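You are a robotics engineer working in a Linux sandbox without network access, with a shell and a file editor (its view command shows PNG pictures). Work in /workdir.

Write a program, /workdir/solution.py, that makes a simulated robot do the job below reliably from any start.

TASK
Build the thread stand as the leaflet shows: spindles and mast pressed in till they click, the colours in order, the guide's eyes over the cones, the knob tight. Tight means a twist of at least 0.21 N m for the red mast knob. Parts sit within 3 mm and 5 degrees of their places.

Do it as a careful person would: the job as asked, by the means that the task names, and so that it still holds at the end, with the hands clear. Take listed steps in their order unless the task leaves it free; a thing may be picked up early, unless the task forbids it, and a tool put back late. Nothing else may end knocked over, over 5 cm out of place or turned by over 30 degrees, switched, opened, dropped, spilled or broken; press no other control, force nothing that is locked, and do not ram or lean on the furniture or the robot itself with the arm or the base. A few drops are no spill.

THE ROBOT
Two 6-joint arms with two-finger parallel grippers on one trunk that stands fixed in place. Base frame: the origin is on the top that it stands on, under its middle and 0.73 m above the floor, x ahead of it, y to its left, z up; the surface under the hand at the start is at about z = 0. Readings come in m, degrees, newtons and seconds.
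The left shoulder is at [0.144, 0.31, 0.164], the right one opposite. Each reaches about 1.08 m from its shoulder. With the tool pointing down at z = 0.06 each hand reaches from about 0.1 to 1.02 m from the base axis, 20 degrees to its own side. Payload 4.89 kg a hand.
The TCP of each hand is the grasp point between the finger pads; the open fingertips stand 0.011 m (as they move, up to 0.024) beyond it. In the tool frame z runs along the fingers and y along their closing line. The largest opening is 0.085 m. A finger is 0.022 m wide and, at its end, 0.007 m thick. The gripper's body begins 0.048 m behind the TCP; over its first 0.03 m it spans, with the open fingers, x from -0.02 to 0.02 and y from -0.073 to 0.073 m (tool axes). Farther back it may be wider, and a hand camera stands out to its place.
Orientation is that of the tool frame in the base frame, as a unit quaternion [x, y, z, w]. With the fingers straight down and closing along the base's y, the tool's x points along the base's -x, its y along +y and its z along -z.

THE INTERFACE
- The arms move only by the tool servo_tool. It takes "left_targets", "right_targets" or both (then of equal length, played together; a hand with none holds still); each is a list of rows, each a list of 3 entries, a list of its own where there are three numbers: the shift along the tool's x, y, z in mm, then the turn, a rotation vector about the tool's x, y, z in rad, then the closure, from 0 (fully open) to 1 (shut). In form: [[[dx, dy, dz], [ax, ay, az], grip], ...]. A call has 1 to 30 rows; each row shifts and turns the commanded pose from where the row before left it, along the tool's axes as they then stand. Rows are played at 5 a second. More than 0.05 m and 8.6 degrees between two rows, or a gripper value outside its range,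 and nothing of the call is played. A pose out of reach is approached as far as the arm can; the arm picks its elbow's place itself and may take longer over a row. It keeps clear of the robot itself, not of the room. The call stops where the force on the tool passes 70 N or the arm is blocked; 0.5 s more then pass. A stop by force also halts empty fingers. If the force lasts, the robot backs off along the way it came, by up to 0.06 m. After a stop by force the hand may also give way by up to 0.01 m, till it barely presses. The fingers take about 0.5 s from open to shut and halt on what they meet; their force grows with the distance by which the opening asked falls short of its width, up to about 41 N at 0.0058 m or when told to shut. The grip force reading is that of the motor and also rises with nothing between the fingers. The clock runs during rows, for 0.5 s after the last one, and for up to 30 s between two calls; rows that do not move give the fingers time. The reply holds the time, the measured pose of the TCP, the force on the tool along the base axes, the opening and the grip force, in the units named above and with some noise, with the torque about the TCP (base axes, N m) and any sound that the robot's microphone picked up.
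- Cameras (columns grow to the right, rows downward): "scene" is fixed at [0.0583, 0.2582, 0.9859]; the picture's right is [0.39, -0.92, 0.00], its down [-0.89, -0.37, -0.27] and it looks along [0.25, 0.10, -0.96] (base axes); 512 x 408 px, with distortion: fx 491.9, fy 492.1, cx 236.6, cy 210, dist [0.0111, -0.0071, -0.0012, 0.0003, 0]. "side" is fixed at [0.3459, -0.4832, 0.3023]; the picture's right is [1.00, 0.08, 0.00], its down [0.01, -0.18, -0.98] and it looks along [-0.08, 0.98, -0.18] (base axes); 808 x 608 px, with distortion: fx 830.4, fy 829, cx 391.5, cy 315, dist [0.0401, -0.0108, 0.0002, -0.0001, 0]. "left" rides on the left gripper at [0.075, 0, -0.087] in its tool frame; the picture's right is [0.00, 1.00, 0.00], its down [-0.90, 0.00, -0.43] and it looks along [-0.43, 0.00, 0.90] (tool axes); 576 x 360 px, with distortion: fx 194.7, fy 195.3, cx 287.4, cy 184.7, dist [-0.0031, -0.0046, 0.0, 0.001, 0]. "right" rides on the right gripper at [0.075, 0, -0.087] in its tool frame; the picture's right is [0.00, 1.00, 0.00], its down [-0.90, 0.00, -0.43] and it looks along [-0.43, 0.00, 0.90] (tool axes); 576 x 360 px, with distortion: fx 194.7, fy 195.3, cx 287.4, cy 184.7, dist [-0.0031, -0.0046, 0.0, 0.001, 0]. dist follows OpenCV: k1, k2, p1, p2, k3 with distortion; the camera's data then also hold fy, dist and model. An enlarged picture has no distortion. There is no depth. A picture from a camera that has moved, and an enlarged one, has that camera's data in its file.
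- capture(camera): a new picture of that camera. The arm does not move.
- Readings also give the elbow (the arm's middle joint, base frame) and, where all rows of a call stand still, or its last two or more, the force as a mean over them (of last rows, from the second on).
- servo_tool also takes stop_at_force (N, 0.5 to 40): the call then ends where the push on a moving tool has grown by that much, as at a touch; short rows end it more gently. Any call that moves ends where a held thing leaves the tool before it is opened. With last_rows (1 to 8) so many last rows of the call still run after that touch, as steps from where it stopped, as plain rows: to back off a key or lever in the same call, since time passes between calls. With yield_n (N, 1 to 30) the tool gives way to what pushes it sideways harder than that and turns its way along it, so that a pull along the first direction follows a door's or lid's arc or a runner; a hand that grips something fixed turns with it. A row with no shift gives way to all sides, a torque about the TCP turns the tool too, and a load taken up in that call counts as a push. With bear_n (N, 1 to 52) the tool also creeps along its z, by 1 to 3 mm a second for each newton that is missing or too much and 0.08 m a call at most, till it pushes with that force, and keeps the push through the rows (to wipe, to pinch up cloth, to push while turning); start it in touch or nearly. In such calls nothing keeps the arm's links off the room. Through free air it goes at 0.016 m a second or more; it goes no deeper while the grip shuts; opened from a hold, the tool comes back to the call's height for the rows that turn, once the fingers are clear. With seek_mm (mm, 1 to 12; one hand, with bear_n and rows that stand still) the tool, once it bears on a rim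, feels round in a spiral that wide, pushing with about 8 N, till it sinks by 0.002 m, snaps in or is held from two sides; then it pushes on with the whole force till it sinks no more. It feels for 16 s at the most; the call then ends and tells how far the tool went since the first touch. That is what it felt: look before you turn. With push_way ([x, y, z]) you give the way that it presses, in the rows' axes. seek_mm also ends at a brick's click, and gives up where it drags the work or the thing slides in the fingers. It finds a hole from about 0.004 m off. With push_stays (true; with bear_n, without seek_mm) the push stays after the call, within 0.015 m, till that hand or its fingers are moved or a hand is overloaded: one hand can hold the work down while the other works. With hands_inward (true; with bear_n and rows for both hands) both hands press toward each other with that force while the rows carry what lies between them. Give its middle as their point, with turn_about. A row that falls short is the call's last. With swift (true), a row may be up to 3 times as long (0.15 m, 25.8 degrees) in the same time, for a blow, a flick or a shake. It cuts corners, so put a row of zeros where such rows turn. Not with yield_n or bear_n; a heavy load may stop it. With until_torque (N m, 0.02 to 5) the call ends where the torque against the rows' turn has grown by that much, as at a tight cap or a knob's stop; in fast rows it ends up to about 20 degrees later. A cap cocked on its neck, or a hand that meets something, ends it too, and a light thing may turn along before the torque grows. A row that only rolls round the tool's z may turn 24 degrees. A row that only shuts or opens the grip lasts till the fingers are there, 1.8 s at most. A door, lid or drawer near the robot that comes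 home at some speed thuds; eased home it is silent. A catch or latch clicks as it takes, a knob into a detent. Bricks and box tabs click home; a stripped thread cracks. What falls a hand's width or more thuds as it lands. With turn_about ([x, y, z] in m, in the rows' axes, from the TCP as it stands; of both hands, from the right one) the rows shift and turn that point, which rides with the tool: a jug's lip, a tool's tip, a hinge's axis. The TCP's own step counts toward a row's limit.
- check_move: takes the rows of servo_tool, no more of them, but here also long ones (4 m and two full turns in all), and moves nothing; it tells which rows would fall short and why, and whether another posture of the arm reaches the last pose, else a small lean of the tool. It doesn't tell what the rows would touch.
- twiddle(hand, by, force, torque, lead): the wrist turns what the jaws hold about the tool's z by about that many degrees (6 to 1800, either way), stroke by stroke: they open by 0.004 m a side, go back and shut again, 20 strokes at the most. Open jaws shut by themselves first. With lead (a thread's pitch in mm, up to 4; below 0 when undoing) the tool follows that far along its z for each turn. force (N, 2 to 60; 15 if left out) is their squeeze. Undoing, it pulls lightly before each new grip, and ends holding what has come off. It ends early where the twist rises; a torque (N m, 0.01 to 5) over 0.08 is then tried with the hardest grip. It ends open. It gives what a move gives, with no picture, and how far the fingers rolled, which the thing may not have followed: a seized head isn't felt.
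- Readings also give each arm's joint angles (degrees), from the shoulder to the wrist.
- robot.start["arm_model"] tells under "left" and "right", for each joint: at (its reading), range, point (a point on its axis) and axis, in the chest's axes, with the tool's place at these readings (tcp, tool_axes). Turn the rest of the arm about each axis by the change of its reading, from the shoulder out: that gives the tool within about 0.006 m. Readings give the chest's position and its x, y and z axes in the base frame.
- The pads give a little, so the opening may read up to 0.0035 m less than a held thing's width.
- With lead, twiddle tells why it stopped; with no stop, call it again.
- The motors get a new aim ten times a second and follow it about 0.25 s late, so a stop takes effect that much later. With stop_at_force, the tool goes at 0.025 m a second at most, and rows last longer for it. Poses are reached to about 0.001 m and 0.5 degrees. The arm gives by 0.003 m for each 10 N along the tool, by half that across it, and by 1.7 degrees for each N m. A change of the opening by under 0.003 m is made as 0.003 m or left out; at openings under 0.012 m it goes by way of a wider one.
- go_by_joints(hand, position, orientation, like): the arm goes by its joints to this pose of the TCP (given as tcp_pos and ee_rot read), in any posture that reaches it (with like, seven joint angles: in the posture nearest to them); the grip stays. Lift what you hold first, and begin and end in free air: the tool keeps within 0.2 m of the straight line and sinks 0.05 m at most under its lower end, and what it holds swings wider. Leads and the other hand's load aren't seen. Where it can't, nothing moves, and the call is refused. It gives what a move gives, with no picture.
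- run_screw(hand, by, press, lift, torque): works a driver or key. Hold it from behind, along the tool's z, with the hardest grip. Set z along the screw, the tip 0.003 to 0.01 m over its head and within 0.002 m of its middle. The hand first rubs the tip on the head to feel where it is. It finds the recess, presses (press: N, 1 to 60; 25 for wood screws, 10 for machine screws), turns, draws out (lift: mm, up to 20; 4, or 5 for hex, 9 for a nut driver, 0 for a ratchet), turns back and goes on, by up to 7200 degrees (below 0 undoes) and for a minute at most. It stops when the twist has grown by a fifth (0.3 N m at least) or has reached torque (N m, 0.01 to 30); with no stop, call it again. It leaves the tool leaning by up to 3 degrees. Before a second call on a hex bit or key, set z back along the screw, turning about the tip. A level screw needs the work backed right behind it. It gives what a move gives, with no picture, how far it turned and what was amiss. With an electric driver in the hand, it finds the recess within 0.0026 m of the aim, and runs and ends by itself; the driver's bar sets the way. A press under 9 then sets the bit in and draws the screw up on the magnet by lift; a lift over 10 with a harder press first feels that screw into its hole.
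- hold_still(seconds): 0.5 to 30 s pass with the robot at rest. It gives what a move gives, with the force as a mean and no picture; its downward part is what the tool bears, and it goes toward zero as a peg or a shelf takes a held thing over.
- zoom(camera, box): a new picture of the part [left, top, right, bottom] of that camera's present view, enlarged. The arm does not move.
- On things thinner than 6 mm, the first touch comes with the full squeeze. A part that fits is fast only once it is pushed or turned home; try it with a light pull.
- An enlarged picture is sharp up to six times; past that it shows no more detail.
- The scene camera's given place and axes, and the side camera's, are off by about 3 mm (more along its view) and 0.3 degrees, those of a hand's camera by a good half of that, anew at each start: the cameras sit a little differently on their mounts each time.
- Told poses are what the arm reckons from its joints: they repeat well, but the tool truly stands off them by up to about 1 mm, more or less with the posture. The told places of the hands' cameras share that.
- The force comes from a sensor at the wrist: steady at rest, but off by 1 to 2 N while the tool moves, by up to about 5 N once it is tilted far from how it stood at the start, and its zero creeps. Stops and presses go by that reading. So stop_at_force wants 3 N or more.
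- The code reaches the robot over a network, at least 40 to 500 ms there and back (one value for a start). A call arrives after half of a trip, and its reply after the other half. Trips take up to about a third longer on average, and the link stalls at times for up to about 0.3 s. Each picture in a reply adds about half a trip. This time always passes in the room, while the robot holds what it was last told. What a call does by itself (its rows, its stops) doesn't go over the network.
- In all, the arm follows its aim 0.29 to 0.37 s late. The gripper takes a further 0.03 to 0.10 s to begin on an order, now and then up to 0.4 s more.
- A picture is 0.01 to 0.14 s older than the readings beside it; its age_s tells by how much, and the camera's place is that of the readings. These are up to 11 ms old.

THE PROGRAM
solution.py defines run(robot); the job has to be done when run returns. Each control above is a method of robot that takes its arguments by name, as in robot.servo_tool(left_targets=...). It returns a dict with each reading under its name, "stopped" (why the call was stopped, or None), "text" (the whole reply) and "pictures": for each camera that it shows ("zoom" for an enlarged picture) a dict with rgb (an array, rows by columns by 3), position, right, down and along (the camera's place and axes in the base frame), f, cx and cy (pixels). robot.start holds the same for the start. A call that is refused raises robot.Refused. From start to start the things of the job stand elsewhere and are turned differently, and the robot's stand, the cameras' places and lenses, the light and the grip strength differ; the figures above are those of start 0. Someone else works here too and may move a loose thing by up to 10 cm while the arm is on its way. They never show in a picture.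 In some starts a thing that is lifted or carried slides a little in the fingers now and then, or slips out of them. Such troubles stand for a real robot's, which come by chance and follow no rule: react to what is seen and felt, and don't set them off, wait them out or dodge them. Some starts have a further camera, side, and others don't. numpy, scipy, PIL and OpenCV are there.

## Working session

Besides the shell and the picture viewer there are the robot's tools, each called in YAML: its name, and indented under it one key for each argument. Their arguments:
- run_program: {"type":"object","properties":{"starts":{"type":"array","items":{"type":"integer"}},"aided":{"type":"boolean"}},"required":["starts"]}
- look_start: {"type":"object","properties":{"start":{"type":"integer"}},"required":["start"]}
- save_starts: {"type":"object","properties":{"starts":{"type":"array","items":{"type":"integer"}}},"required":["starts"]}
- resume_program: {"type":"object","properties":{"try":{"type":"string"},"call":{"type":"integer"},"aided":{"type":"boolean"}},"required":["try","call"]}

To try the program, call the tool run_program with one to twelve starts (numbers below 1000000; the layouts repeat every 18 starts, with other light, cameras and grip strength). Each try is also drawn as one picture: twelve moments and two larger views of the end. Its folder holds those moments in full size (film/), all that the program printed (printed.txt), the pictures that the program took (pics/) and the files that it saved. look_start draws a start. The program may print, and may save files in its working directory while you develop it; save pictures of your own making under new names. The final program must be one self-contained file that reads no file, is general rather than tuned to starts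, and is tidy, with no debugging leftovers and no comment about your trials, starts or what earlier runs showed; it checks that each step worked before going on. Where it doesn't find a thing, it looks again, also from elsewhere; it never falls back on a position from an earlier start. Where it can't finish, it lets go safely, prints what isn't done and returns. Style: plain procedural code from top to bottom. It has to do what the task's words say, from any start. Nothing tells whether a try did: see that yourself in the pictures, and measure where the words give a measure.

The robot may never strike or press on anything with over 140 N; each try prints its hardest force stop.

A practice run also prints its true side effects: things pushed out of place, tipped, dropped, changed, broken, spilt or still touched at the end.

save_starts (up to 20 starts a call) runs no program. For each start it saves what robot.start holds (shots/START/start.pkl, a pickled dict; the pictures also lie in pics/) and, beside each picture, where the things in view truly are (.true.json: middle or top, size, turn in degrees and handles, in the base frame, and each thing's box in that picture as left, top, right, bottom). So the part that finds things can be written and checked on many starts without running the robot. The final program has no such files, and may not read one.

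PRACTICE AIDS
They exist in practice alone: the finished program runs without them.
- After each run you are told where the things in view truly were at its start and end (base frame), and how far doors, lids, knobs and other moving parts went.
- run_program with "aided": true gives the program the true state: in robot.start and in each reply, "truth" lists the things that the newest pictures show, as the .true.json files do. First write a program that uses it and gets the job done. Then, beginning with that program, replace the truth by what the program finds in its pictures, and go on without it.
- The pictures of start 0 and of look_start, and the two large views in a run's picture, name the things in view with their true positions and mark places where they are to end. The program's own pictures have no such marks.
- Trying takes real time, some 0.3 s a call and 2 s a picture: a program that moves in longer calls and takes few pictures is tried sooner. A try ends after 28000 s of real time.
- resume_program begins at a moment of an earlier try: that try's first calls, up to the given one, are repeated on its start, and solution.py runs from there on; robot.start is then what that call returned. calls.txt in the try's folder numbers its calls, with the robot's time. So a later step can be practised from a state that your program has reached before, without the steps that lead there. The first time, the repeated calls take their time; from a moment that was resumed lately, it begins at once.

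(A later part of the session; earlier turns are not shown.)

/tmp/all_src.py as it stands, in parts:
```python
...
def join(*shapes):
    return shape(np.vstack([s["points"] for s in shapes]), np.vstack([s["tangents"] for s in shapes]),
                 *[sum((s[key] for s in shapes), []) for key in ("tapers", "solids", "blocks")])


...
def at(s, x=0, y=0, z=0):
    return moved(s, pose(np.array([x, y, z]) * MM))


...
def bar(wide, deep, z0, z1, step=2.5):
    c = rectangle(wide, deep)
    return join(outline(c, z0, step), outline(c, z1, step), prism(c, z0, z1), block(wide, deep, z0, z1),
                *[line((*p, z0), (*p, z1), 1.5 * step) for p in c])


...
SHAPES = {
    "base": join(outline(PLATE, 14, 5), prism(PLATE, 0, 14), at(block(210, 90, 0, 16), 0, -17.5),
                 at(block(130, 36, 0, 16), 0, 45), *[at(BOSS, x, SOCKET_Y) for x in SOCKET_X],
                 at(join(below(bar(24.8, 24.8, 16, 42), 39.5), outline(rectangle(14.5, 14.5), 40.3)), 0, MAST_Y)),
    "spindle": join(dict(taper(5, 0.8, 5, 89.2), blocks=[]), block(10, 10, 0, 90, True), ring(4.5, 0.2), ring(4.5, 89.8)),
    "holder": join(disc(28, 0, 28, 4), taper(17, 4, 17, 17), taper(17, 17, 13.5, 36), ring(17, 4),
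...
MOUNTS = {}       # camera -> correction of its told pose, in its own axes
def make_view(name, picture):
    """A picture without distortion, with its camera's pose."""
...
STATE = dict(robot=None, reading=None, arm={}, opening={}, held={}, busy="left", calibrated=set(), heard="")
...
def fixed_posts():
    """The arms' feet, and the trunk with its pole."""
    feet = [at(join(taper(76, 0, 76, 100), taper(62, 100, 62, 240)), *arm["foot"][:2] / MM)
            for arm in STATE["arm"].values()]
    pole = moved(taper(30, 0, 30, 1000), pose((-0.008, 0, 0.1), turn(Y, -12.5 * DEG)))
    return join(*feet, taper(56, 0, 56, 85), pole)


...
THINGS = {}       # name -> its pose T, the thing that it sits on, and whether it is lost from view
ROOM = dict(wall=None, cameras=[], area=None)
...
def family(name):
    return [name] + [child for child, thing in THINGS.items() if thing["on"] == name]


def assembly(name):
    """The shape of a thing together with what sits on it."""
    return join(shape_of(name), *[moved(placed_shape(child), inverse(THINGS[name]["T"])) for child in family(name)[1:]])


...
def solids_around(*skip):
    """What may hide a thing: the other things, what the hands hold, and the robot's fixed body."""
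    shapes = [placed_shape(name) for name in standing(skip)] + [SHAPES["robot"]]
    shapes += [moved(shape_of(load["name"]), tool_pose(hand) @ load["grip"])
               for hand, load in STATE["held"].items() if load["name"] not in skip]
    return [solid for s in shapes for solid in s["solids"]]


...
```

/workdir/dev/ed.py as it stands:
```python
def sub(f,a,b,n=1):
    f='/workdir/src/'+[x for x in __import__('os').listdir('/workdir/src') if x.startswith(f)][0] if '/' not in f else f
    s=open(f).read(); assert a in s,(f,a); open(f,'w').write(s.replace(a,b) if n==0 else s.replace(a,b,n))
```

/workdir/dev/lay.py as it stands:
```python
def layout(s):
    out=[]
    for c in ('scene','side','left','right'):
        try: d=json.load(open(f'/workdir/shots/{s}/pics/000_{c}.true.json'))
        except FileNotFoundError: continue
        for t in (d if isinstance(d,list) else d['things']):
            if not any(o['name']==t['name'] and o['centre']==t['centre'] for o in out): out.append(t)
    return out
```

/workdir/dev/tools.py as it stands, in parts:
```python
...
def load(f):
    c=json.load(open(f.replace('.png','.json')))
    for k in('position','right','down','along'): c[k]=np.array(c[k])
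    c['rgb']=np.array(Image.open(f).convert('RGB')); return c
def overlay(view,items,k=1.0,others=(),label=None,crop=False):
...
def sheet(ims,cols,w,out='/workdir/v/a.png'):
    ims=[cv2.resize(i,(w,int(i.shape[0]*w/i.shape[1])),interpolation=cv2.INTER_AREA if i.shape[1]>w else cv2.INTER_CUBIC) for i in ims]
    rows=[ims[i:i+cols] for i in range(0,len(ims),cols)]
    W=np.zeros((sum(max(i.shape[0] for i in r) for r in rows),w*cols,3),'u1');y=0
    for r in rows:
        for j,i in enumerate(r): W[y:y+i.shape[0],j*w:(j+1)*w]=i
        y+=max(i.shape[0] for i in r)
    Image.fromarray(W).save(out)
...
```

```bash
cd /workdir && cat > dev/sn.py <<'EOF'
exec(open('/workdir/dev/off.py').read())
def snaps(run):
    out=[]
    with open(glob.glob(f'/workdir/runs/{run}*/snaps.pkl')[0],'rb') as f:
        while True:
            try: out.append(dict(pickle.load(f),dir=f.name[:-9]))
            except EOFError: return out
def restore(s):
    """sets the globals as they were and gives the view"""
    THINGS.clear(); THINGS.update({k:dict(v) for k,v in s['things'].items()}); ROOM.update(s['room']); MOUNTS.update(s['mounts'])
    STATE.update(held={k:dict(v) for k,v in s['held'].items()},opening=dict(s['opening']),arm=s['arm'],reading=s['reading'])
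    SHAPES.update(posts=fixed_posts(), plate=at(bar(196, 60, 80, 110), -23)); SHAPES["robot"] = join(SHAPES["posts"], SHAPES["plate"])
    v=dict(s['view']); fs=[f for k in (s['n']+OFF,) for f in glob.glob(f"{s['dir']}pics/{k:03d}_*.png")]
    m=make_view(v['name'],load(fs[0])); v.update(image=m['image'],gx=m['gx'],gy=m['gy'],mask=cv2.imdecode(v['mask'],0)); return v
OFF=1
def picture(s,T=None,k=1.0):
    v=restore(s); n=s['name']
    return overlay(v,[(assembly(n),s['T'] if T is None else T)],k,solids_around(*family(n)),f"#{s['n']} {s['what']} {n}")
if sys.argv[0].endswith('sn.py'):
    S=snaps(sys.argv[1]); want=list(map(int,sys.argv[2:])); ims=[picture(s) for s in S if s['n'] in want and s['what']!='slid']
    sheet(ims,min(3,len(ims)),560)
EOF
ls runs/017_start30/pics | sed -n '9,60p' | grep png | tr '\n' ' '; python dev/sn.py 017_start30 31 38 42 43 46 47; tail -n +150 runs/017_start30/log.txt | grep -v around | cut -c1-170 | sed -n '1,110p'
```

```text
004_left.png 008_left.png 011_left.png 015_right.png 019_right.png 022_right.png 023_left.png 029_zoom.png 030_zoom.png 033_zoom.png 034_zoom.png 037_zoom.png 038_zoom.png 040_right.png 041_zoom.png 050_zoom.png 054_right.png 055_zoom.png 056_zoom.png 059_zoom.png 060_zoom.png 071_right.png 072_zoom.png 073_zoom.png 075_zoom.png 076_zoom.png   locate #88 base a0.92 s0.78 (301.1,255.2,-0.4) y-89.2 l0.2 d[0.2, -0.1, 0.1, 0.0, -0.0, 0.0]
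  grip #89 spindle 3 a0.95 s0.75 (278.1,187.1,38.6) y-14.3 l0.5 d[0.4, 0.2, 0.1, 0.1, -0.3, -0.0]
  slid #89 spindle 3 a0.95 s0.75 (278.3,187.2,38.4) y-14.3 l0.4 d[0.6, 0.3, -0.2, 0.1, -0.2, 0.0]
    #90 t143 r n1  [265.7, 183.0, 125.9] F [0.3, 0.5, 0.0] w10.1 
    #91 t144 r n1  [265.7, 183.0, 126.0] F [0.3, 0.5, 0.0] w10.1 
    #92 t145 r n1  [267.4, 182.9, 127.3] F [-0.2, 0.0, 0.0] w10.1 
    #93 t147 r n12 {'stop_at_force': 4} [267.8, 183.2, 116.0] F [-0.2, 0.6, -0.1] w10.1 ['stopped in row 8 (right hand): FORCE']
  lowered to 11.7
    #94 t149 r n6 {'stop_at_force': 8} [268.1, 183.6, 104.8] F [0.5, 1.1, 0.0] w10.1 ['stopped in row 6 (right hand): FORCE']
  lowered to 0.6
    #95 t151 r n5 {'stop_at_force': 15} [268.2, 183.8, 104.3] F [0.8, 0.4, 13.0] w10.1 
      TRUE steel spindle [0.277, 0.187, 0.062] -106.0 0
    #96 t153 r n1  [268.3, 183.7, 104.3] F [-0.5, 0.7, 0.7] w27.7 
    #97 t154 r n4  [254.0, 179.2, 160.8] F [0.1, 0.8, 0.2] w27.7 
    #98 t155 r n1  [255.5, 179.1, 166.6] F [-0.3, 0.3, 0.2] w27.7 
    #99 t156 r n1  [254.3, 179.8, 166.6] F [-0.1, 0.7, 0.3] w27.7 
  locate #100 spindle 3 a0.89 s0.80 (277.4,187.1,15.3) y-14.2 l0.4 d[-0.0, 0.3, -0.1, -0.4, -0.2, -0.0]
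    #101 t158 r n4  [278.0, 187.2, 155.1] F [-0.2, -0.2, 0.4] w27.7 
  locate #102 base a0.90 s0.72 (300.7,254.7,-0.7) y-89.3 l0.1 d[-0.4, -0.5, -0.3, -0.1, -0.0, -0.1]
    #103 t160 r n1  [277.8, 187.0, 154.8] F [-0.2, -0.2, 0.1] w0.0 
    #104 t161 r n1  [277.2, 186.1, 135.1] F [-0.3, 0.2, 0.1] w0.0 
    #105 t162 r n1  [276.0, 186.7, 136.1] F [-0.1, -0.3, 0.0] w0.0 
    #106 t162 r n1  [277.0, 186.4, 135.0] F [-0.2, 0.1, -0.2] w0.0 
    #107 t164 r n5 {'stop_at_force': 4} [277.0, 186.3, 132.0] F [-0.5, 0.0, 0.9] w0.0 ['stopped in row 4 (right hand): FORCE']
    #108 t166 r n6 {'bear_n': 15} [277.6, 186.3, 130.6] F [-1.4, -4.6, 16.2] w0.0 ['heard: snap']
    #109 t167 r n2  [275.8, 185.9, 152.7] F [-0.2, -0.3, -0.1] w0.0 
    #110 t168 r n1  [276.4, 186.8, 159.7] F [0.2, -0.4, -0.2] w0.0 
== step spindle 2
  way spindle 2 right tilt 15 [True, True, True, True]
    #112 t172 r n13  [267.0, 419.8, 154.5] F [0.2, -0.1, -0.1] w28.1 
  locate #114 spindle 2 a1.00 s0.94 (252.2,434.5,9.7) y-10.7 l0.0 d[0.6, 1.0, -0.0, -0.0, 0.0, 0.0]
    #115 t174 r n1  [267.0, 422.9, 146.2] F [-0.1, -0.2, 0.1] w28.1 
    #116 t175 r n1  [266.2, 422.1, 146.2] F [0.1, 0.0, 0.1] w28.1 
    #117 t178 r n11 {'stop_at_force': 5} [256.2, 430.8, 93.9] F [0.0, 0.0, 0.2] w28.1 
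    #118 t179 r n1  [255.2, 431.3, 93.9] F [0.0, 0.2, 0.2] w28.1 
    #119 t180 r n1  [256.6, 431.7, 95.1] F [0.0, 0.1, -0.4] w28.1 
    #120 t181 r n1  [255.1, 431.3, 92.9] F [-0.2, 0.1, 0.0] w28.1 
    #121 t182 r n1  [255.3, 431.3, 93.1] F [0.0, 0.4, -0.2] w10.1 
      TRUE steel spindle [0.253, 0.434, 0.095] -101.0 0
    #122 t183 r n4  [255.3, 431.1, 133.2] F [-0.1, 0.1, -1.3] w10.1 
  grip #123 spindle 2 a0.96 s0.66 (251.9,434.8,49.6) y-10.7 l0.7 d[-0.0, 0.7, -0.2, 0.4, 0.5, 0.0]
  slid #123 spindle 2 a1.00 s0.71 (252.2,434.6,47.6) y-10.7 l1.0 d[0.2, 0.5, -2.2, 0.7, 0.8, 0.0]
      TRUE steel spindle [0.277, 0.254, 0.114] -104.0 1
    #125 t187 r n12  [279.2, 250.8, 152.0] F [0.4, 0.3, -0.4] w10.1 
  locate #127 rack a0.94 s0.54 (276.7,430.0,-0.5) y-10.7 l0.1 d[0.0, 1.2, -0.2, 0.1, 0.1, 0.0]
  locate #128 base a0.95 s0.52 (300.3,255.0,-0.3) y-89.4 l0.1 d[0.3, 0.1, 0.2, -0.0, 0.0, 0.0]
  grip #129 spindle 2 a0.96 s0.67 (276.9,254.1,68.1) y-14.1 l0.1 d[0.1, -0.0, -0.3, -0.1, -0.1, -0.0]
  slid #129 spindle 2 a1.00 s0.75 (277.8,253.1,61.3) y-14.1 l1.0 d[1.0, -1.0, -7.0, 0.7, 0.7, 0.0]
      TRUE steel spindle [0.276, 0.255, 0.084] -104.0 1
    #130 t189 r n2  [277.8, 251.9, 122.1] F [0.3, 0.3, -0.8] w10.1 
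    #131 t190 r n1  [278.1, 251.6, 122.8] F [-0.1, 0.3, -0.3] w10.1 
  locate #132 base a0.96 s0.40 (300.2,255.1,-0.4) y-89.3 l0.1 d[-0.1, 0.0, -0.1, -0.0, 0.0, 0.0]
  grip #133 spindle 2 a0.94 s0.67 (275.8,254.7,38.5) y-14.6 l0.1 d[-0.2, -0.2, -0.4, 0.1, 0.1, 0.0]
  slid #133 spindle 2 a1.00 s0.70 (276.1,254.4,36.0) y-14.6 l0.4 d[0.1, -0.5, -2.9, 0.4, 0.4, 0.0]
    #134 t192 r n1  [278.1, 251.6, 121.6] F [-0.1, 0.3, 0.0] w10.1 
      TRUE steel spindle [0.276, 0.255, 0.062] -105.0 1
    #135 t195 r n11 {'stop_at_force': 4} [277.9, 251.6, 100.2] F [0.1, 0.0, 0.9] w10.1 ['stopped in row 11 (right hand): FORCE']
  lowered to 0.2
    #136 t197 r n5 {'stop_at_force': 15} [278.9, 251.5, 99.2] F [1.7, -1.3, 13.0] w10.1 ['heard: snap']
    #137 t198 r n1  [278.9, 251.5, 99.1] F [-0.3, 0.1, 0.1] w27.7 
    #138 t200 r n4  [288.8, 240.8, 154.7] F [-0.2, 0.4, -0.6] w27.7 
    #139 t201 r n1  [290.3, 239.4, 161.3] F [0.0, 0.4, -0.5] w27.7 
    #140 t202 r n1  [289.4, 239.8, 161.3] F [0.0, 0.0, -0.6] w27.7 
  locate #141 spindle 2 a1.00 s0.89 (275.9,254.5,15.6) y-14.3 l0.3 d[0.3, -0.3, -0.1, 0.2, 0.2, 0.0]
== step spindle 1
  way spindle 1 right tilt 15 [True, True, True, True]
    #143 t205 r n8  [218.3, 430.0, 154.1] F [-0.3, -0.5, -0.2] w27.7 
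  locate #145 spindle 1 a1.00 s0.94 (202.7,443.9,9.6) y-10.7 l0.1 d[0.2, -0.1, -0.0, 0.0, 0.0, 0.0]
    #146 t206 r n1  [217.6, 431.5, 146.7] F [-0.2, 0.2, 0.2] w27.7 
    #147 t207 r n1  [217.2, 431.0, 146.6] F [-0.1, 0.1, 0.1] w27.7 
    #148 t208 r n1  [216.9, 431.2, 145.6] F [0.1, -0.1, -0.1] w27.7 
    #149 t211 r n11 {'stop_at_force': 5} [206.2, 440.9, 93.9] F [-0.1, -0.2, 0.1] w27.7 
    #150 t212 r n1  [206.2, 440.9, 93.9] F [0.2, 0.1, -0.1] w10.1 
      TRUE steel spindle [0.203, 0.443, 0.095] -101.0 0
    #151 t214 r n4  [206.0, 440.4, 133.6] F [-0.5, 0.2, -0.9] w10.1 
  grip #152 spindle 1 a0.95 s0.59 (202.4,443.5,49.3) y-10.7 l0.1 d[-0.1, 0.2, -0.0, 0.0, -0.0, -0.0]
  slid #152 spindle 1 a0.95 s0.75 (200.7,445.1,39.3) y-10.7 l4.9 d[-1.8, 1.8, -10.0, 3.1, 3.6, -0.0]
      TRUE steel spindle [0.275, 0.322, 0.114] -104.0 0
    #154 t216 r n6  [278.1, 319.6, 153.2] F [-0.5, 0.6, -0.6] w10.1 
  locate #156 knob a0.80 s0.44 (417.8,438.0,-0.0) y20.4 l0.0 d[0.3, 1.2, -0.0, 0.0, -0.0, 18.4]
!! trouble the knob is not where it was
  places knob []
      TRUE steel spindle [0.27, -0.052, 0.461] -1.0 15
    #159 t222 r n18  [266.6, -56.6, 499.3] F [-0.1, 0.2, -0.5] w10.1 
    #160 t227 l n21  [488.0, 396.8, 225.3] F [0.1, 0.1, 0.7] w85.3 
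  places knob [(np.float64(0.26), '(417.2,437.4,-0.0) y-2.3 l0.0')]
  locate #163 knob a0.80 s1.00 (418.6,438.3,0.1) y-21.4 l0.0 d[1.4, 0.8, 0.1, -0.0, -0.0, -19.1]
== step spindle 1
    #164 t233 l n21  [137.3, 127.2, 637.7] F [-0.1, 0.0, 0.1] w85.3 
    #166 t238 r n18  [275.4, 326.0, 152.2] F [-0.2, -0.8, -0.7] w10.1 
  locate #168 base a0.85 s0.94 (300.3,254.0,-0.1) y-89.3 l0.1 d[-0.2, 0.1, 0.0, 0.0, 0.0, 0.0]
  grip #169 spindle 1 a0.87 s0.62 (274.4,320.5,67.8) y105.6 l0.8 d[-0.1, -0.7, -0.1, -0.6, 0.1, -0.0]
  slid #169 spindle 1 a1.00 s0.76 (280.8,346.0,62.4) y106.5 l13.8 d[6.3, 24.8, -5.5, 13.6, -3.6, 0.1]
      TRUE steel spindle [0.272, 0.311, 0.096] 15.0 12
    #170 t240 r n3  [274.5, 322.6, 132.8] F [-0.6, -1.4, -1.3] w10.1 
    #171 t241 r n1  [274.4, 321.8, 132.7] F [-0.3, -1.2, -1.0] w10.1 
      TRUE steel spindle [0.272, 0.308, 0.095] 15.0 13
    #172 t242 r n1  [274.5, 320.6, 131.9] F [-0.4, -1.2, -0.8] w10.1 
  locate #173 base a0.81 s0.88 (300.2,253.9,-0.0) y-89.3 l0.1 d[-0.1, -0.1, 0.1, 0.0, 0.0, -0.0]
  grip #174 spindle 1 a1.00 s0.76 (274.2,321.7,39.4) y105.7 l1.3 d[-0.2, 0.3, -0.3, -0.0, -0.0, -0.0]
  slid #174 spindle 1 a1.00 s0.76 (275.0,324.1,31.1) y105.7 l1.8 d[0.6, 2.7, -8.7, 0.4, -0.1, 0.0]
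    #175 t243 r n1  [274.3, 320.6, 131.8] F [-0.2, -1.3, -0.8] w10.1 
    #176 t244 r n1  [275.0, 320.0, 131.1] F [-0.5, -1.7, -0.7] w10.1 
    #177 t245 r n1  [274.2, 319.0, 130.3] F [-0.3, -1.4, -0.8] w10.1 
      TRUE steel spindle [0.272, 0.306, 0.068] 15.0 13
    #178 t248 r n11 {'stop_at_force': 4} [274.4, 318.9, 105.1] F [-0.4, -1.6, -1.1] w10.1 
  lowered to -3.4
      TRUE steel spindle [0.272, 0.306, 0.061] 15.0 13
    #179 t250 r n5 {'stop_at_force': 15} [274.1, 318.8, 97.9] F [-0.4, -1.8, -0.3] w10.1 
      TRUE steel spindle [0.318, 0.327, 0.021] -2.0 90Traceback (most recent call last):
  File "/workdir/dev/sn.py", line 20, in <module>
    S=snaps(sys.argv[1]); want=list(map(int,sys.argv[2:])); ims=[picture(s) for s in S if s['n'] in want and s['what']!='slid']
                                                                 ~~~~~~~^^^
  File "/workdir/dev/sn.py", line 17, in picture
    v=restore(s); n=s['name']
  File "/workdir/dev/sn.py", line 14, in restore
    m=make_view(v['name'],load(fs[0])); v.update(image=m['image'],gx=m['gx'],gy=m['gy'],mask=cv2.imdecode(v['mask'],0)); return v
                               ~~^^^
IndexError: list index out of range
```

```bash
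cd /workdir && python - <<'EOF'
exec(open('dev/ed.py').read())
sub('/workdir/dev/sn.py','''fs=[f for k in (s['n']+OFF,) for f in glob.glob(f"{s['dir']}pics/{k:03d}_*.png")]''','''k=sum(l.split()[-1] in('capture','zoom') and int(l.split()[0])<=s['n'] for l in open(s['dir']+'calls.txt')); fs=sorted((f for f in glob.glob(s['dir']+'pics/*.png') if '/000_' not in f),key=lambda f:int(f.split('/')[-1].split('_')[0]))[k-1:]''')
EOF
python dev/sn.py 017_start30 31 38 43 129 152 169
```

```text
(no output)
```

View /workdir/v/a.png

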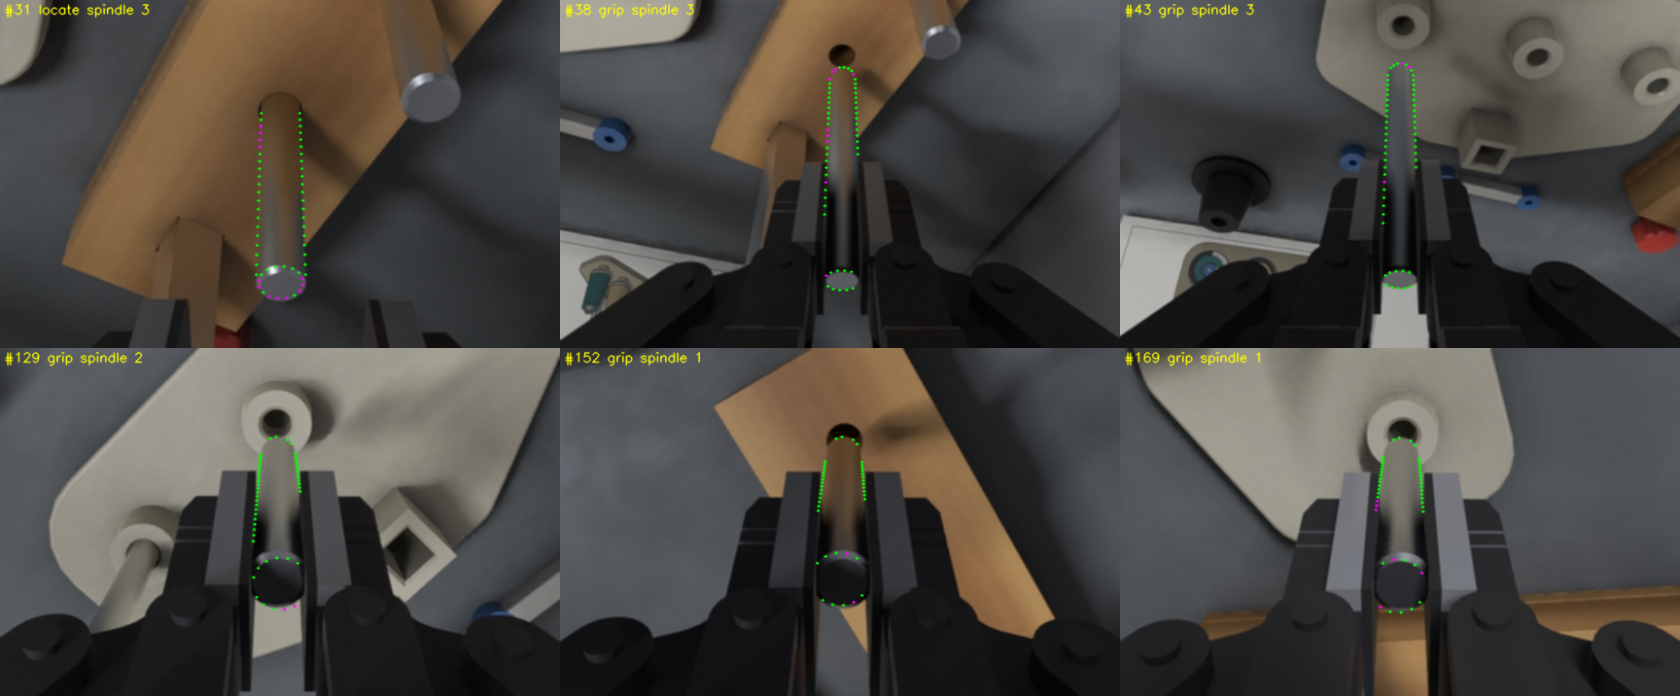

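```bash
cd /workdir && grep -A14 '#179 ' runs/017_start30/log.txt | cut -c1-170; echo; grep -v -e around -e '^find' runs/017_start36/log.txt | cut -c1-170 | sed -n '11,125p' | grep -v ' n1  '
```

```text
    #179 t250 r n5 {'stop_at_force': 15} [274.1, 318.8, 97.9] F [-0.4, -1.8, -0.3] w10.1 
      TRUE steel spindle [0.318, 0.327, 0.021] -2.0 90
    #180 t251 r n1  [274.2, 319.1, 97.5] F [0.2, -1.9, -0.4] w27.7 
      TRUE steel spindle [0.343, 0.326, 0.021] -2.0 90
    #181 t252 r n4  [275.5, 325.6, 111.4] F [-0.3, -1.6, -0.7] w27.7 ['right hand out of reach, approached as far as the arm can: row 2 (row 2: joint 3 at its end (1 is a
    #182 t253 r n3  [275.4, 324.9, 114.1] F [-0.1, -1.5, -1.1] w27.7 ['right hand out of reach, approached as far as the arm can: row 1 (row 1: joint 3 at its end (1 is a
    #183 t254 r n3  [276.0, 325.3, 116.5] F [-0.2, -1.4, -0.5] w27.7 ['right hand out of reach, approached as far as the arm can: row 1 (row 1: joint 3 at its end (1 is a
  locate #184 spindle 1 a0.65 s1.00 (275.1,321.5,16.0) y105.7 l0.2 d[0.3, -0.1, 0.0, 0.1, 0.2, 0.0]
    #185 t257 r n9  [275.2, 321.6, 155.3] F [-0.5, 0.1, 0.4] w27.7 
  locate #186 base a0.79 s0.88 (300.4,254.6,-0.3) y-89.2 l0.1 d[0.1, 0.7, -0.3, -0.0, -0.0, 0.0]
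    #187 t259 r n1  [275.1, 321.7, 155.2] F [-0.4, -0.2, 0.0] w0.0 
    #188 t260 r n1  [274.4, 322.6, 135.5] F [-0.3, -0.3, 0.1] w0.0 
    #189 t261 r n5 {'stop_at_force': 4} [275.1, 321.9, 126.0] F [-0.3, -0.1, 0.2] w0.0 
    #190 t262 r n2  [274.3, 322.1, 160.2] F [-0.4, -0.2, -0.4] w0.0 
    #191 t264 r n1  [274.3, 322.2, 159.1] F [-0.2, 0.0, 0.1] w0.0 

  way knob left tilt 0 [True, True, True, True]
    #19 t65 l n13  [247.6, 332.3, 180.3] F [0.2, 0.0, 0.0] w85.2 
  locate #20 base a0.89 s1.00 (248.4,332.2,0.4) y-15.6 l0.0 d[0.8, 0.8, 0.4, -0.0, -0.0, 0.1]
    #22 t69 l n14  [248.5, 331.8, 180.3] F [0.0, 0.2, 0.0] w85.2 
  locate #23 base a0.94 s1.00 (247.3,331.9,0.5) y-15.6 l0.1 d[-1.0, -0.3, 0.2, -0.0, -0.0, -0.1]
    #25 t74 l n17  [247.5, 332.1, 180.3] F [0.1, 0.4, -0.1] w85.2 
  locate #26 base a0.93 s1.00 (247.6,330.5,0.5) y-15.6 l0.1 d[0.3, -1.4, -0.1, 0.0, 0.0, 0.0]
mount left 3 [ 3.37  0.48 -0.69  0.11 -0.06  0.04]
    #28 t79 l n22  [290.4, 633.6, 155.4] F [0.2, 0.8, -0.2] w48.5 
  locate #30 knob a0.81 s1.00 (291.0,633.9,0.4) y-18.1 l0.0 d[-0.1, 0.1, 0.4, -0.0, 0.0, -9.8]
    #31 t81 l n5  [291.8, 633.4, 65.8] F [-0.2, 0.7, -0.2] w48.5 
  locate #32 knob a0.82 s1.00 (290.7,633.7,0.8) y-16.5 l0.0 d[-0.3, -0.2, 0.4, 0.0, -0.0, 1.6]
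    #36 t86 l n8 {'stop_at_force': 5} [290.9, 633.4, 28.3] F [0.1, 0.7, 0.0] w48.5 
      TRUE red mast knob [0.291, 0.633, 0.05] -129.0 0
    #38 t89 l n5  [290.8, 633.0, 68.2] F [-0.2, 0.3, -0.6] w30.7 
  grip #39 knob a0.76 s0.97 (290.8,633.3,40.1) y-16.5 l0.1 d[-0.2, 0.3, -0.6, 0.2, -0.2, 0.0]
  slid #39 knob a0.82 s0.94 (291.4,634.5,45.2) y-18.4 l26.8 d[0.5, 1.5, 4.6, 21.7, -16.1, 0.1]
      TRUE red mast knob [0.241, 0.215, 0.057] 142.0 0
    #41 t97 l n30  [240.5, 214.9, 75.0] F [0.4, 0.4, -0.4] w30.7 
      TRUE red mast knob [0.241, 0.214, 0.044] 142.0 0
  locate #44 cream cone a0.82 s0.54 (190.3,35.3,0.2) y-0.4 l0.0 d[0.8, -0.3, 0.2, 0.0, -0.0, -0.4]
  grip #45 knob a0.75 s0.97 (241.4,214.6,34.1) y-105.7 l0.5 d[0.2, -0.1, -0.2, -0.2, -0.3, 0.0]
  slid #45 knob a0.75 s0.97 (241.8,214.4,33.9) y-105.7 l1.8 d[0.5, -0.4, -0.4, -1.0, -1.4, 0.0]
      TRUE red mast knob [0.24, 0.215, 0.016] 142.0 1
    #46 t100 l n2  [239.9, 215.6, 34.1] F [-0.4, 0.3, -0.1] w30.7 
  grip #49 knob a0.81 s1.00 (239.9,214.3,4.8) y-105.7 l0.1 d[0.1, -0.3, 0.2, -0.1, -0.2, 0.0]
  slid #49 knob a0.82 s1.00 (240.0,214.2,4.8) y-105.7 l0.7 d[0.2, -0.4, 0.2, -0.5, -0.7, 0.0]
      TRUE red mast knob [0.24, 0.215, 0.013] 142.0 1
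      TRUE red mast knob [0.24, 0.215, 0.01] 142.0 1
    #52 t106 l n4 {'stop_at_force': 4} [239.8, 215.4, 28.3] F [0.0, 0.7, 0.1] w30.7 ['stopped in row 4 (left hand): FORCE']
  lowered to 0.2
    #54 t108 l n3  [239.8, 215.4, 76.1] F [0.1, 0.4, -0.9] w48.0 
  locate #57 knob a0.87 s1.00 (239.9,215.4,0.9) y-105.4 l0.5 d[-0.1, 0.4, 0.9, -0.3, -0.4, 0.3]
== step spindle 3
  way spindle 3 left tilt 15 [True, True, True, True]
    #59 t118 l n30  [270.3, 547.9, 228.0] F [0.0, -0.7, -0.5] w28.1 
    #60 t119 l n3  [269.0, 542.0, 154.6] F [0.0, -0.5, -0.6] w28.1 
  locate #62 spindle 3 a0.95 s0.94 (281.0,522.9,10.1) y1.5 l0.0 d[0.1, -0.3, 0.0, 0.0, 0.0, -0.0]
    #64 t123 l n11 {'stop_at_force': 5} [278.1, 526.6, 94.8] F [0.0, -0.6, -0.9] w28.1 
      TRUE steel spindle [0.28, 0.522, 0.095] -88.0 0
    #69 t129 l n4  [277.6, 526.5, 134.2] F [0.5, 0.0, -1.6] w10.1 
  grip #70 spindle 3 a0.82 s0.69 (280.5,521.6,49.7) y1.5 l0.3 d[0.1, 0.3, -0.0, 0.2, 0.2, -0.0]
  slid #70 spindle 3 a1.00 s0.62 (265.3,546.1,50.8) y2.7 l17.9 d[-15.2, 24.8, 1.1, 15.4, 9.4, -0.1]
      TRUE steel spindle [0.304, 0.277, 0.119] -137.0 18
      TRUE thread stand leaflet [0.629, 0.35, 0.133] -90.0 0
    #72 t133 l n16  [308.6, 293.0, 155.2] F [1.0, -1.0, -2.3] w10.1 
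  locate #74 base a0.89 s0.46 (248.3,331.7,0.8) y-15.6 l0.1 d[-0.1, 0.3, 0.0, 0.0, 0.0, 0.0]
  locate #75 base a0.86 s0.46 (248.3,331.7,0.8) y-15.6 l0.1 d[0.0, -0.1, 0.1, 0.0, 0.0, -0.0]
  grip #76 spindle 3 a0.98 s0.69 (307.8,289.8,68.9) y-45.5 l0.1 d[0.1, 0.1, 0.2, -0.0, 0.0, -0.0]
  slid #76 spindle 3 a0.99 s0.66 (299.8,262.1,71.9) y-44.1 l19.4 d[-8.0, -27.6, 3.2, -18.8, 5.2, -0.0]
      TRUE steel spindle [0.303, 0.276, 0.09] -137.0 18
    #77 t135 l n2  [307.6, 292.9, 126.4] F [1.1, -1.0, -2.7] w10.1 
  locate #78 base a0.89 s0.45 (248.5,331.7,0.9) y-15.6 l0.1 d[0.2, 0.0, 0.1, 0.0, 0.0, 0.1]
  grip #79 spindle 3 a1.00 s0.69 (307.5,289.7,40.4) y-45.6 l0.4 d[0.2, 0.0, 0.3, -0.0, 0.0, -0.0]
  slid #79 spindle 3 a0.99 s0.64 (299.5,261.6,41.0) y-44.1 l19.8 d[-7.9, -28.1, 0.9, -19.2, 5.4, -0.2]
      TRUE steel spindle [0.303, 0.276, 0.064] -137.0 18
    #83 t141 l n11 {'stop_at_force': 4} [307.7, 292.7, 99.5] F [0.9, -1.2, -2.6] w10.1 
  lowered to -3.5
      TRUE steel spindle [0.303, 0.277, 0.06] -137.0 18
    #84 t143 l n5 {'stop_at_force': 15} [308.0, 293.3, 95.8] F [-0.8, -0.9, 8.2] w10.1 
      TRUE steel spindle [0.265, 0.316, 0.021] 158.0 90
    #86 t146 l n4  [316.7, 326.6, 146.8] F [0.4, -1.6, -2.5] w27.6 
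  locate #89 spindle 3 a0.13 s0.94 (307.4,289.2,17.0) y-45.6 l0.4 d[0.0, -0.6, 0.0, 0.4, 0.0, 0.0]
!! trouble the spindle 3 does not sit where it was put
  locate #91 spindle 3 a0.15 s0.94 (307.1,289.3,17.0) y-15.6 l0.4 d[-0.3, -0.4, 0.0, 0.3, -0.2, 0.0]
  locate #92 spindle 3 a0.00 s0.00 (280.9,523.2,10.1) y1.5 l0.0 d[0.0, 0.0, 0.0, 0.0, 0.0, 0.0]
  places spindle 3 [(np.float64(0.41), '(406.9,403.3,-0.0) y-0.0 l0.0'), (np.float64(0.24), '(457.9,333.6,-0.0) y-0.0 l0.0')]
    #94 t151 l n10  [457.5, 333.3, 240.2] F [-0.5, 0.6, -0.7] w27.6 
  locate #96 spindle 3 a0.16 s0.56 (307.6,288.8,17.0) y-15.6 l0.1 d[0.2, -0.9, -0.0, 0.1, 0.0, 0.0]
  locate #97 spindle 3 a0.08 s0.72 (281.1,523.3,10.1) y1.5 l0.2 d[0.2, 0.1, 0.0, 0.1, -0.2, 0.0]
  places spindle 3 [(np.float64(0.19), '(445.3,325.5,0.0) y0.0 l0.0'), (np.float64(0.1), '(301.7,479.0,-0.0) y-0.0 l0.0'), (np.float64(0.08), '(279.7,356.4,0.0) y-0.0 l0.
  locate #99 spindle 3 a0.46 s1.00 (445.6,325.8,0.0) y0.0 l0.0 d[0.3, 0.3, 0.0, -0.0, 0.0, -0.0]
  locate #100 spindle 3 a0.25 s1.00 (302.1,480.1,0.0) y-0.0 l0.0 d[0.4, 1.1, 0.0, -0.0, 0.0, -0.0]
  locate #101 spindle 3 a0.26 s0.80 (279.1,355.0,0.0) y0.0 l0.0 d[-0.6, -1.4, 0.0, 0.0, -0.0, 0.0]
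    #102 t155 l n7  [406.8, 403.3, 239.5] F [0.1, -0.1, -0.2] w27.6 
  locate #104 spindle 3 a0.14 s0.79 (307.5,289.8,17.0) y-15.6 l0.6 d[0.1, 0.1, 0.0, -0.1, -0.5, 0.0]
  locate #105 spindle 3 a0.14 s0.72 (281.2,523.4,10.1) y1.5 l0.2 d[0.4, 0.3, 0.0, -0.1, 0.2, -0.0]
  places spindle 3 [(np.float64(0.12), '(208.9,323.6,-0.0) y-0.0 l0.0')]
    #107 t158 l n7  [306.9, 290.5, 240.4] F [0.2, 0.6, -0.4] w27.6 
  locate #109 spindle 3 a0.20 s0.86 (307.2,289.3,17.0) y-15.6 l0.1 d[-0.1, -0.4, -0.0, 0.1, -0.0, -0.0]
  locate #110 spindle 3 a0.07 s0.71 (281.4,523.3,10.1) y1.5 l0.2 d[0.5, 0.1, 0.1, -0.1, 0.2, -0.0]
  places spindle 3 [(np.float64(0.31), '(188.4,326.3,-0.0) y0.0 l0.0'), (np.float64(0.0), '(745.0,522.5,0.0) y0.0 l0.0')]
  locate #112 spindle 3 a0.94 s0.84 (189.0,326.2,0.0) y0.0 l0.0 d[0.6, -0.1, 0.0, 0.0, 0.0, 0.0]
== step spindle 2
  way spindle 2 left tilt 15 [True, True, True, True]
    #114 t168 l n14  [244.9, 535.4, 153.7] F [-0.3, -0.2, -1.1] w27.6 
  locate #116 spindle 2 a0.94 s0.89 (230.6,522.3,10.1) y1.5 l0.0 d[-0.3, 0.5, 0.0, -0.0, -0.0, 0.0]
    #119 t173 l n11 {'stop_at_force': 5} [233.6, 525.3, 94.8] F [0.5, -0.2, -1.3] w27.6 
```

```bash
cd /workdir && ls && wc -l src/* dev/*
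```

```text
__pycache__
build.sh
dev
fk.sh
lg.sh
mont.py
pics
runs
shots
solution.py
src
start0
tab.py
v
   174 src/10_geometry.py
    35 src/20_shapes.py
   225 src/30_vision.py
   180 src/40_arms.py
   106 src/45_things.py
   266 src/50_paths.py
    96 src/60_looking.py
    71 src/65_search.py
    72 src/66_finding.py
   132 src/67_watching.py
   133 src/70_grips.py
   213 src/80_handling.py
    82 src/85_fastening.py
    91 src/90_job.py
    39 dev/aid.py
    15 dev/d1.py
     9 dev/d2.py
    22 dev/d3.py
     8 dev/d4.py
    12 dev/d5.py
    12 dev/d6.py
    16 dev/d7.py
    39 dev/d8.py
    56 dev/dims.py
     3 dev/ed.py
    48 dev/fake.py
    17 dev/feas.py
    17 dev/feas2.py
    13 dev/knob.py
     8 dev/lay.py
    23 dev/leafs.py
    40 dev/log.py
    34 dev/off.py
    20 dev/plot.py
    19 dev/rect.py
     9 dev/s1.py
    21 dev/sn.py
    32 dev/tools.py
     8 dev/v1.py
    15 dev/v2.py
    26 dev/why.py
    27 dev/x1.py
    36 dev/x2.py
    32 dev/x3.py
    63 dev/x4.py
    67 dev/x5.py
    50 dev/x5lib.py
    30 dev/x6.py
    12 dev/x7.py
    21 dev/x8.py
    20 dev/x9.py
    43 dev/x_lib.py
  2858 total
```

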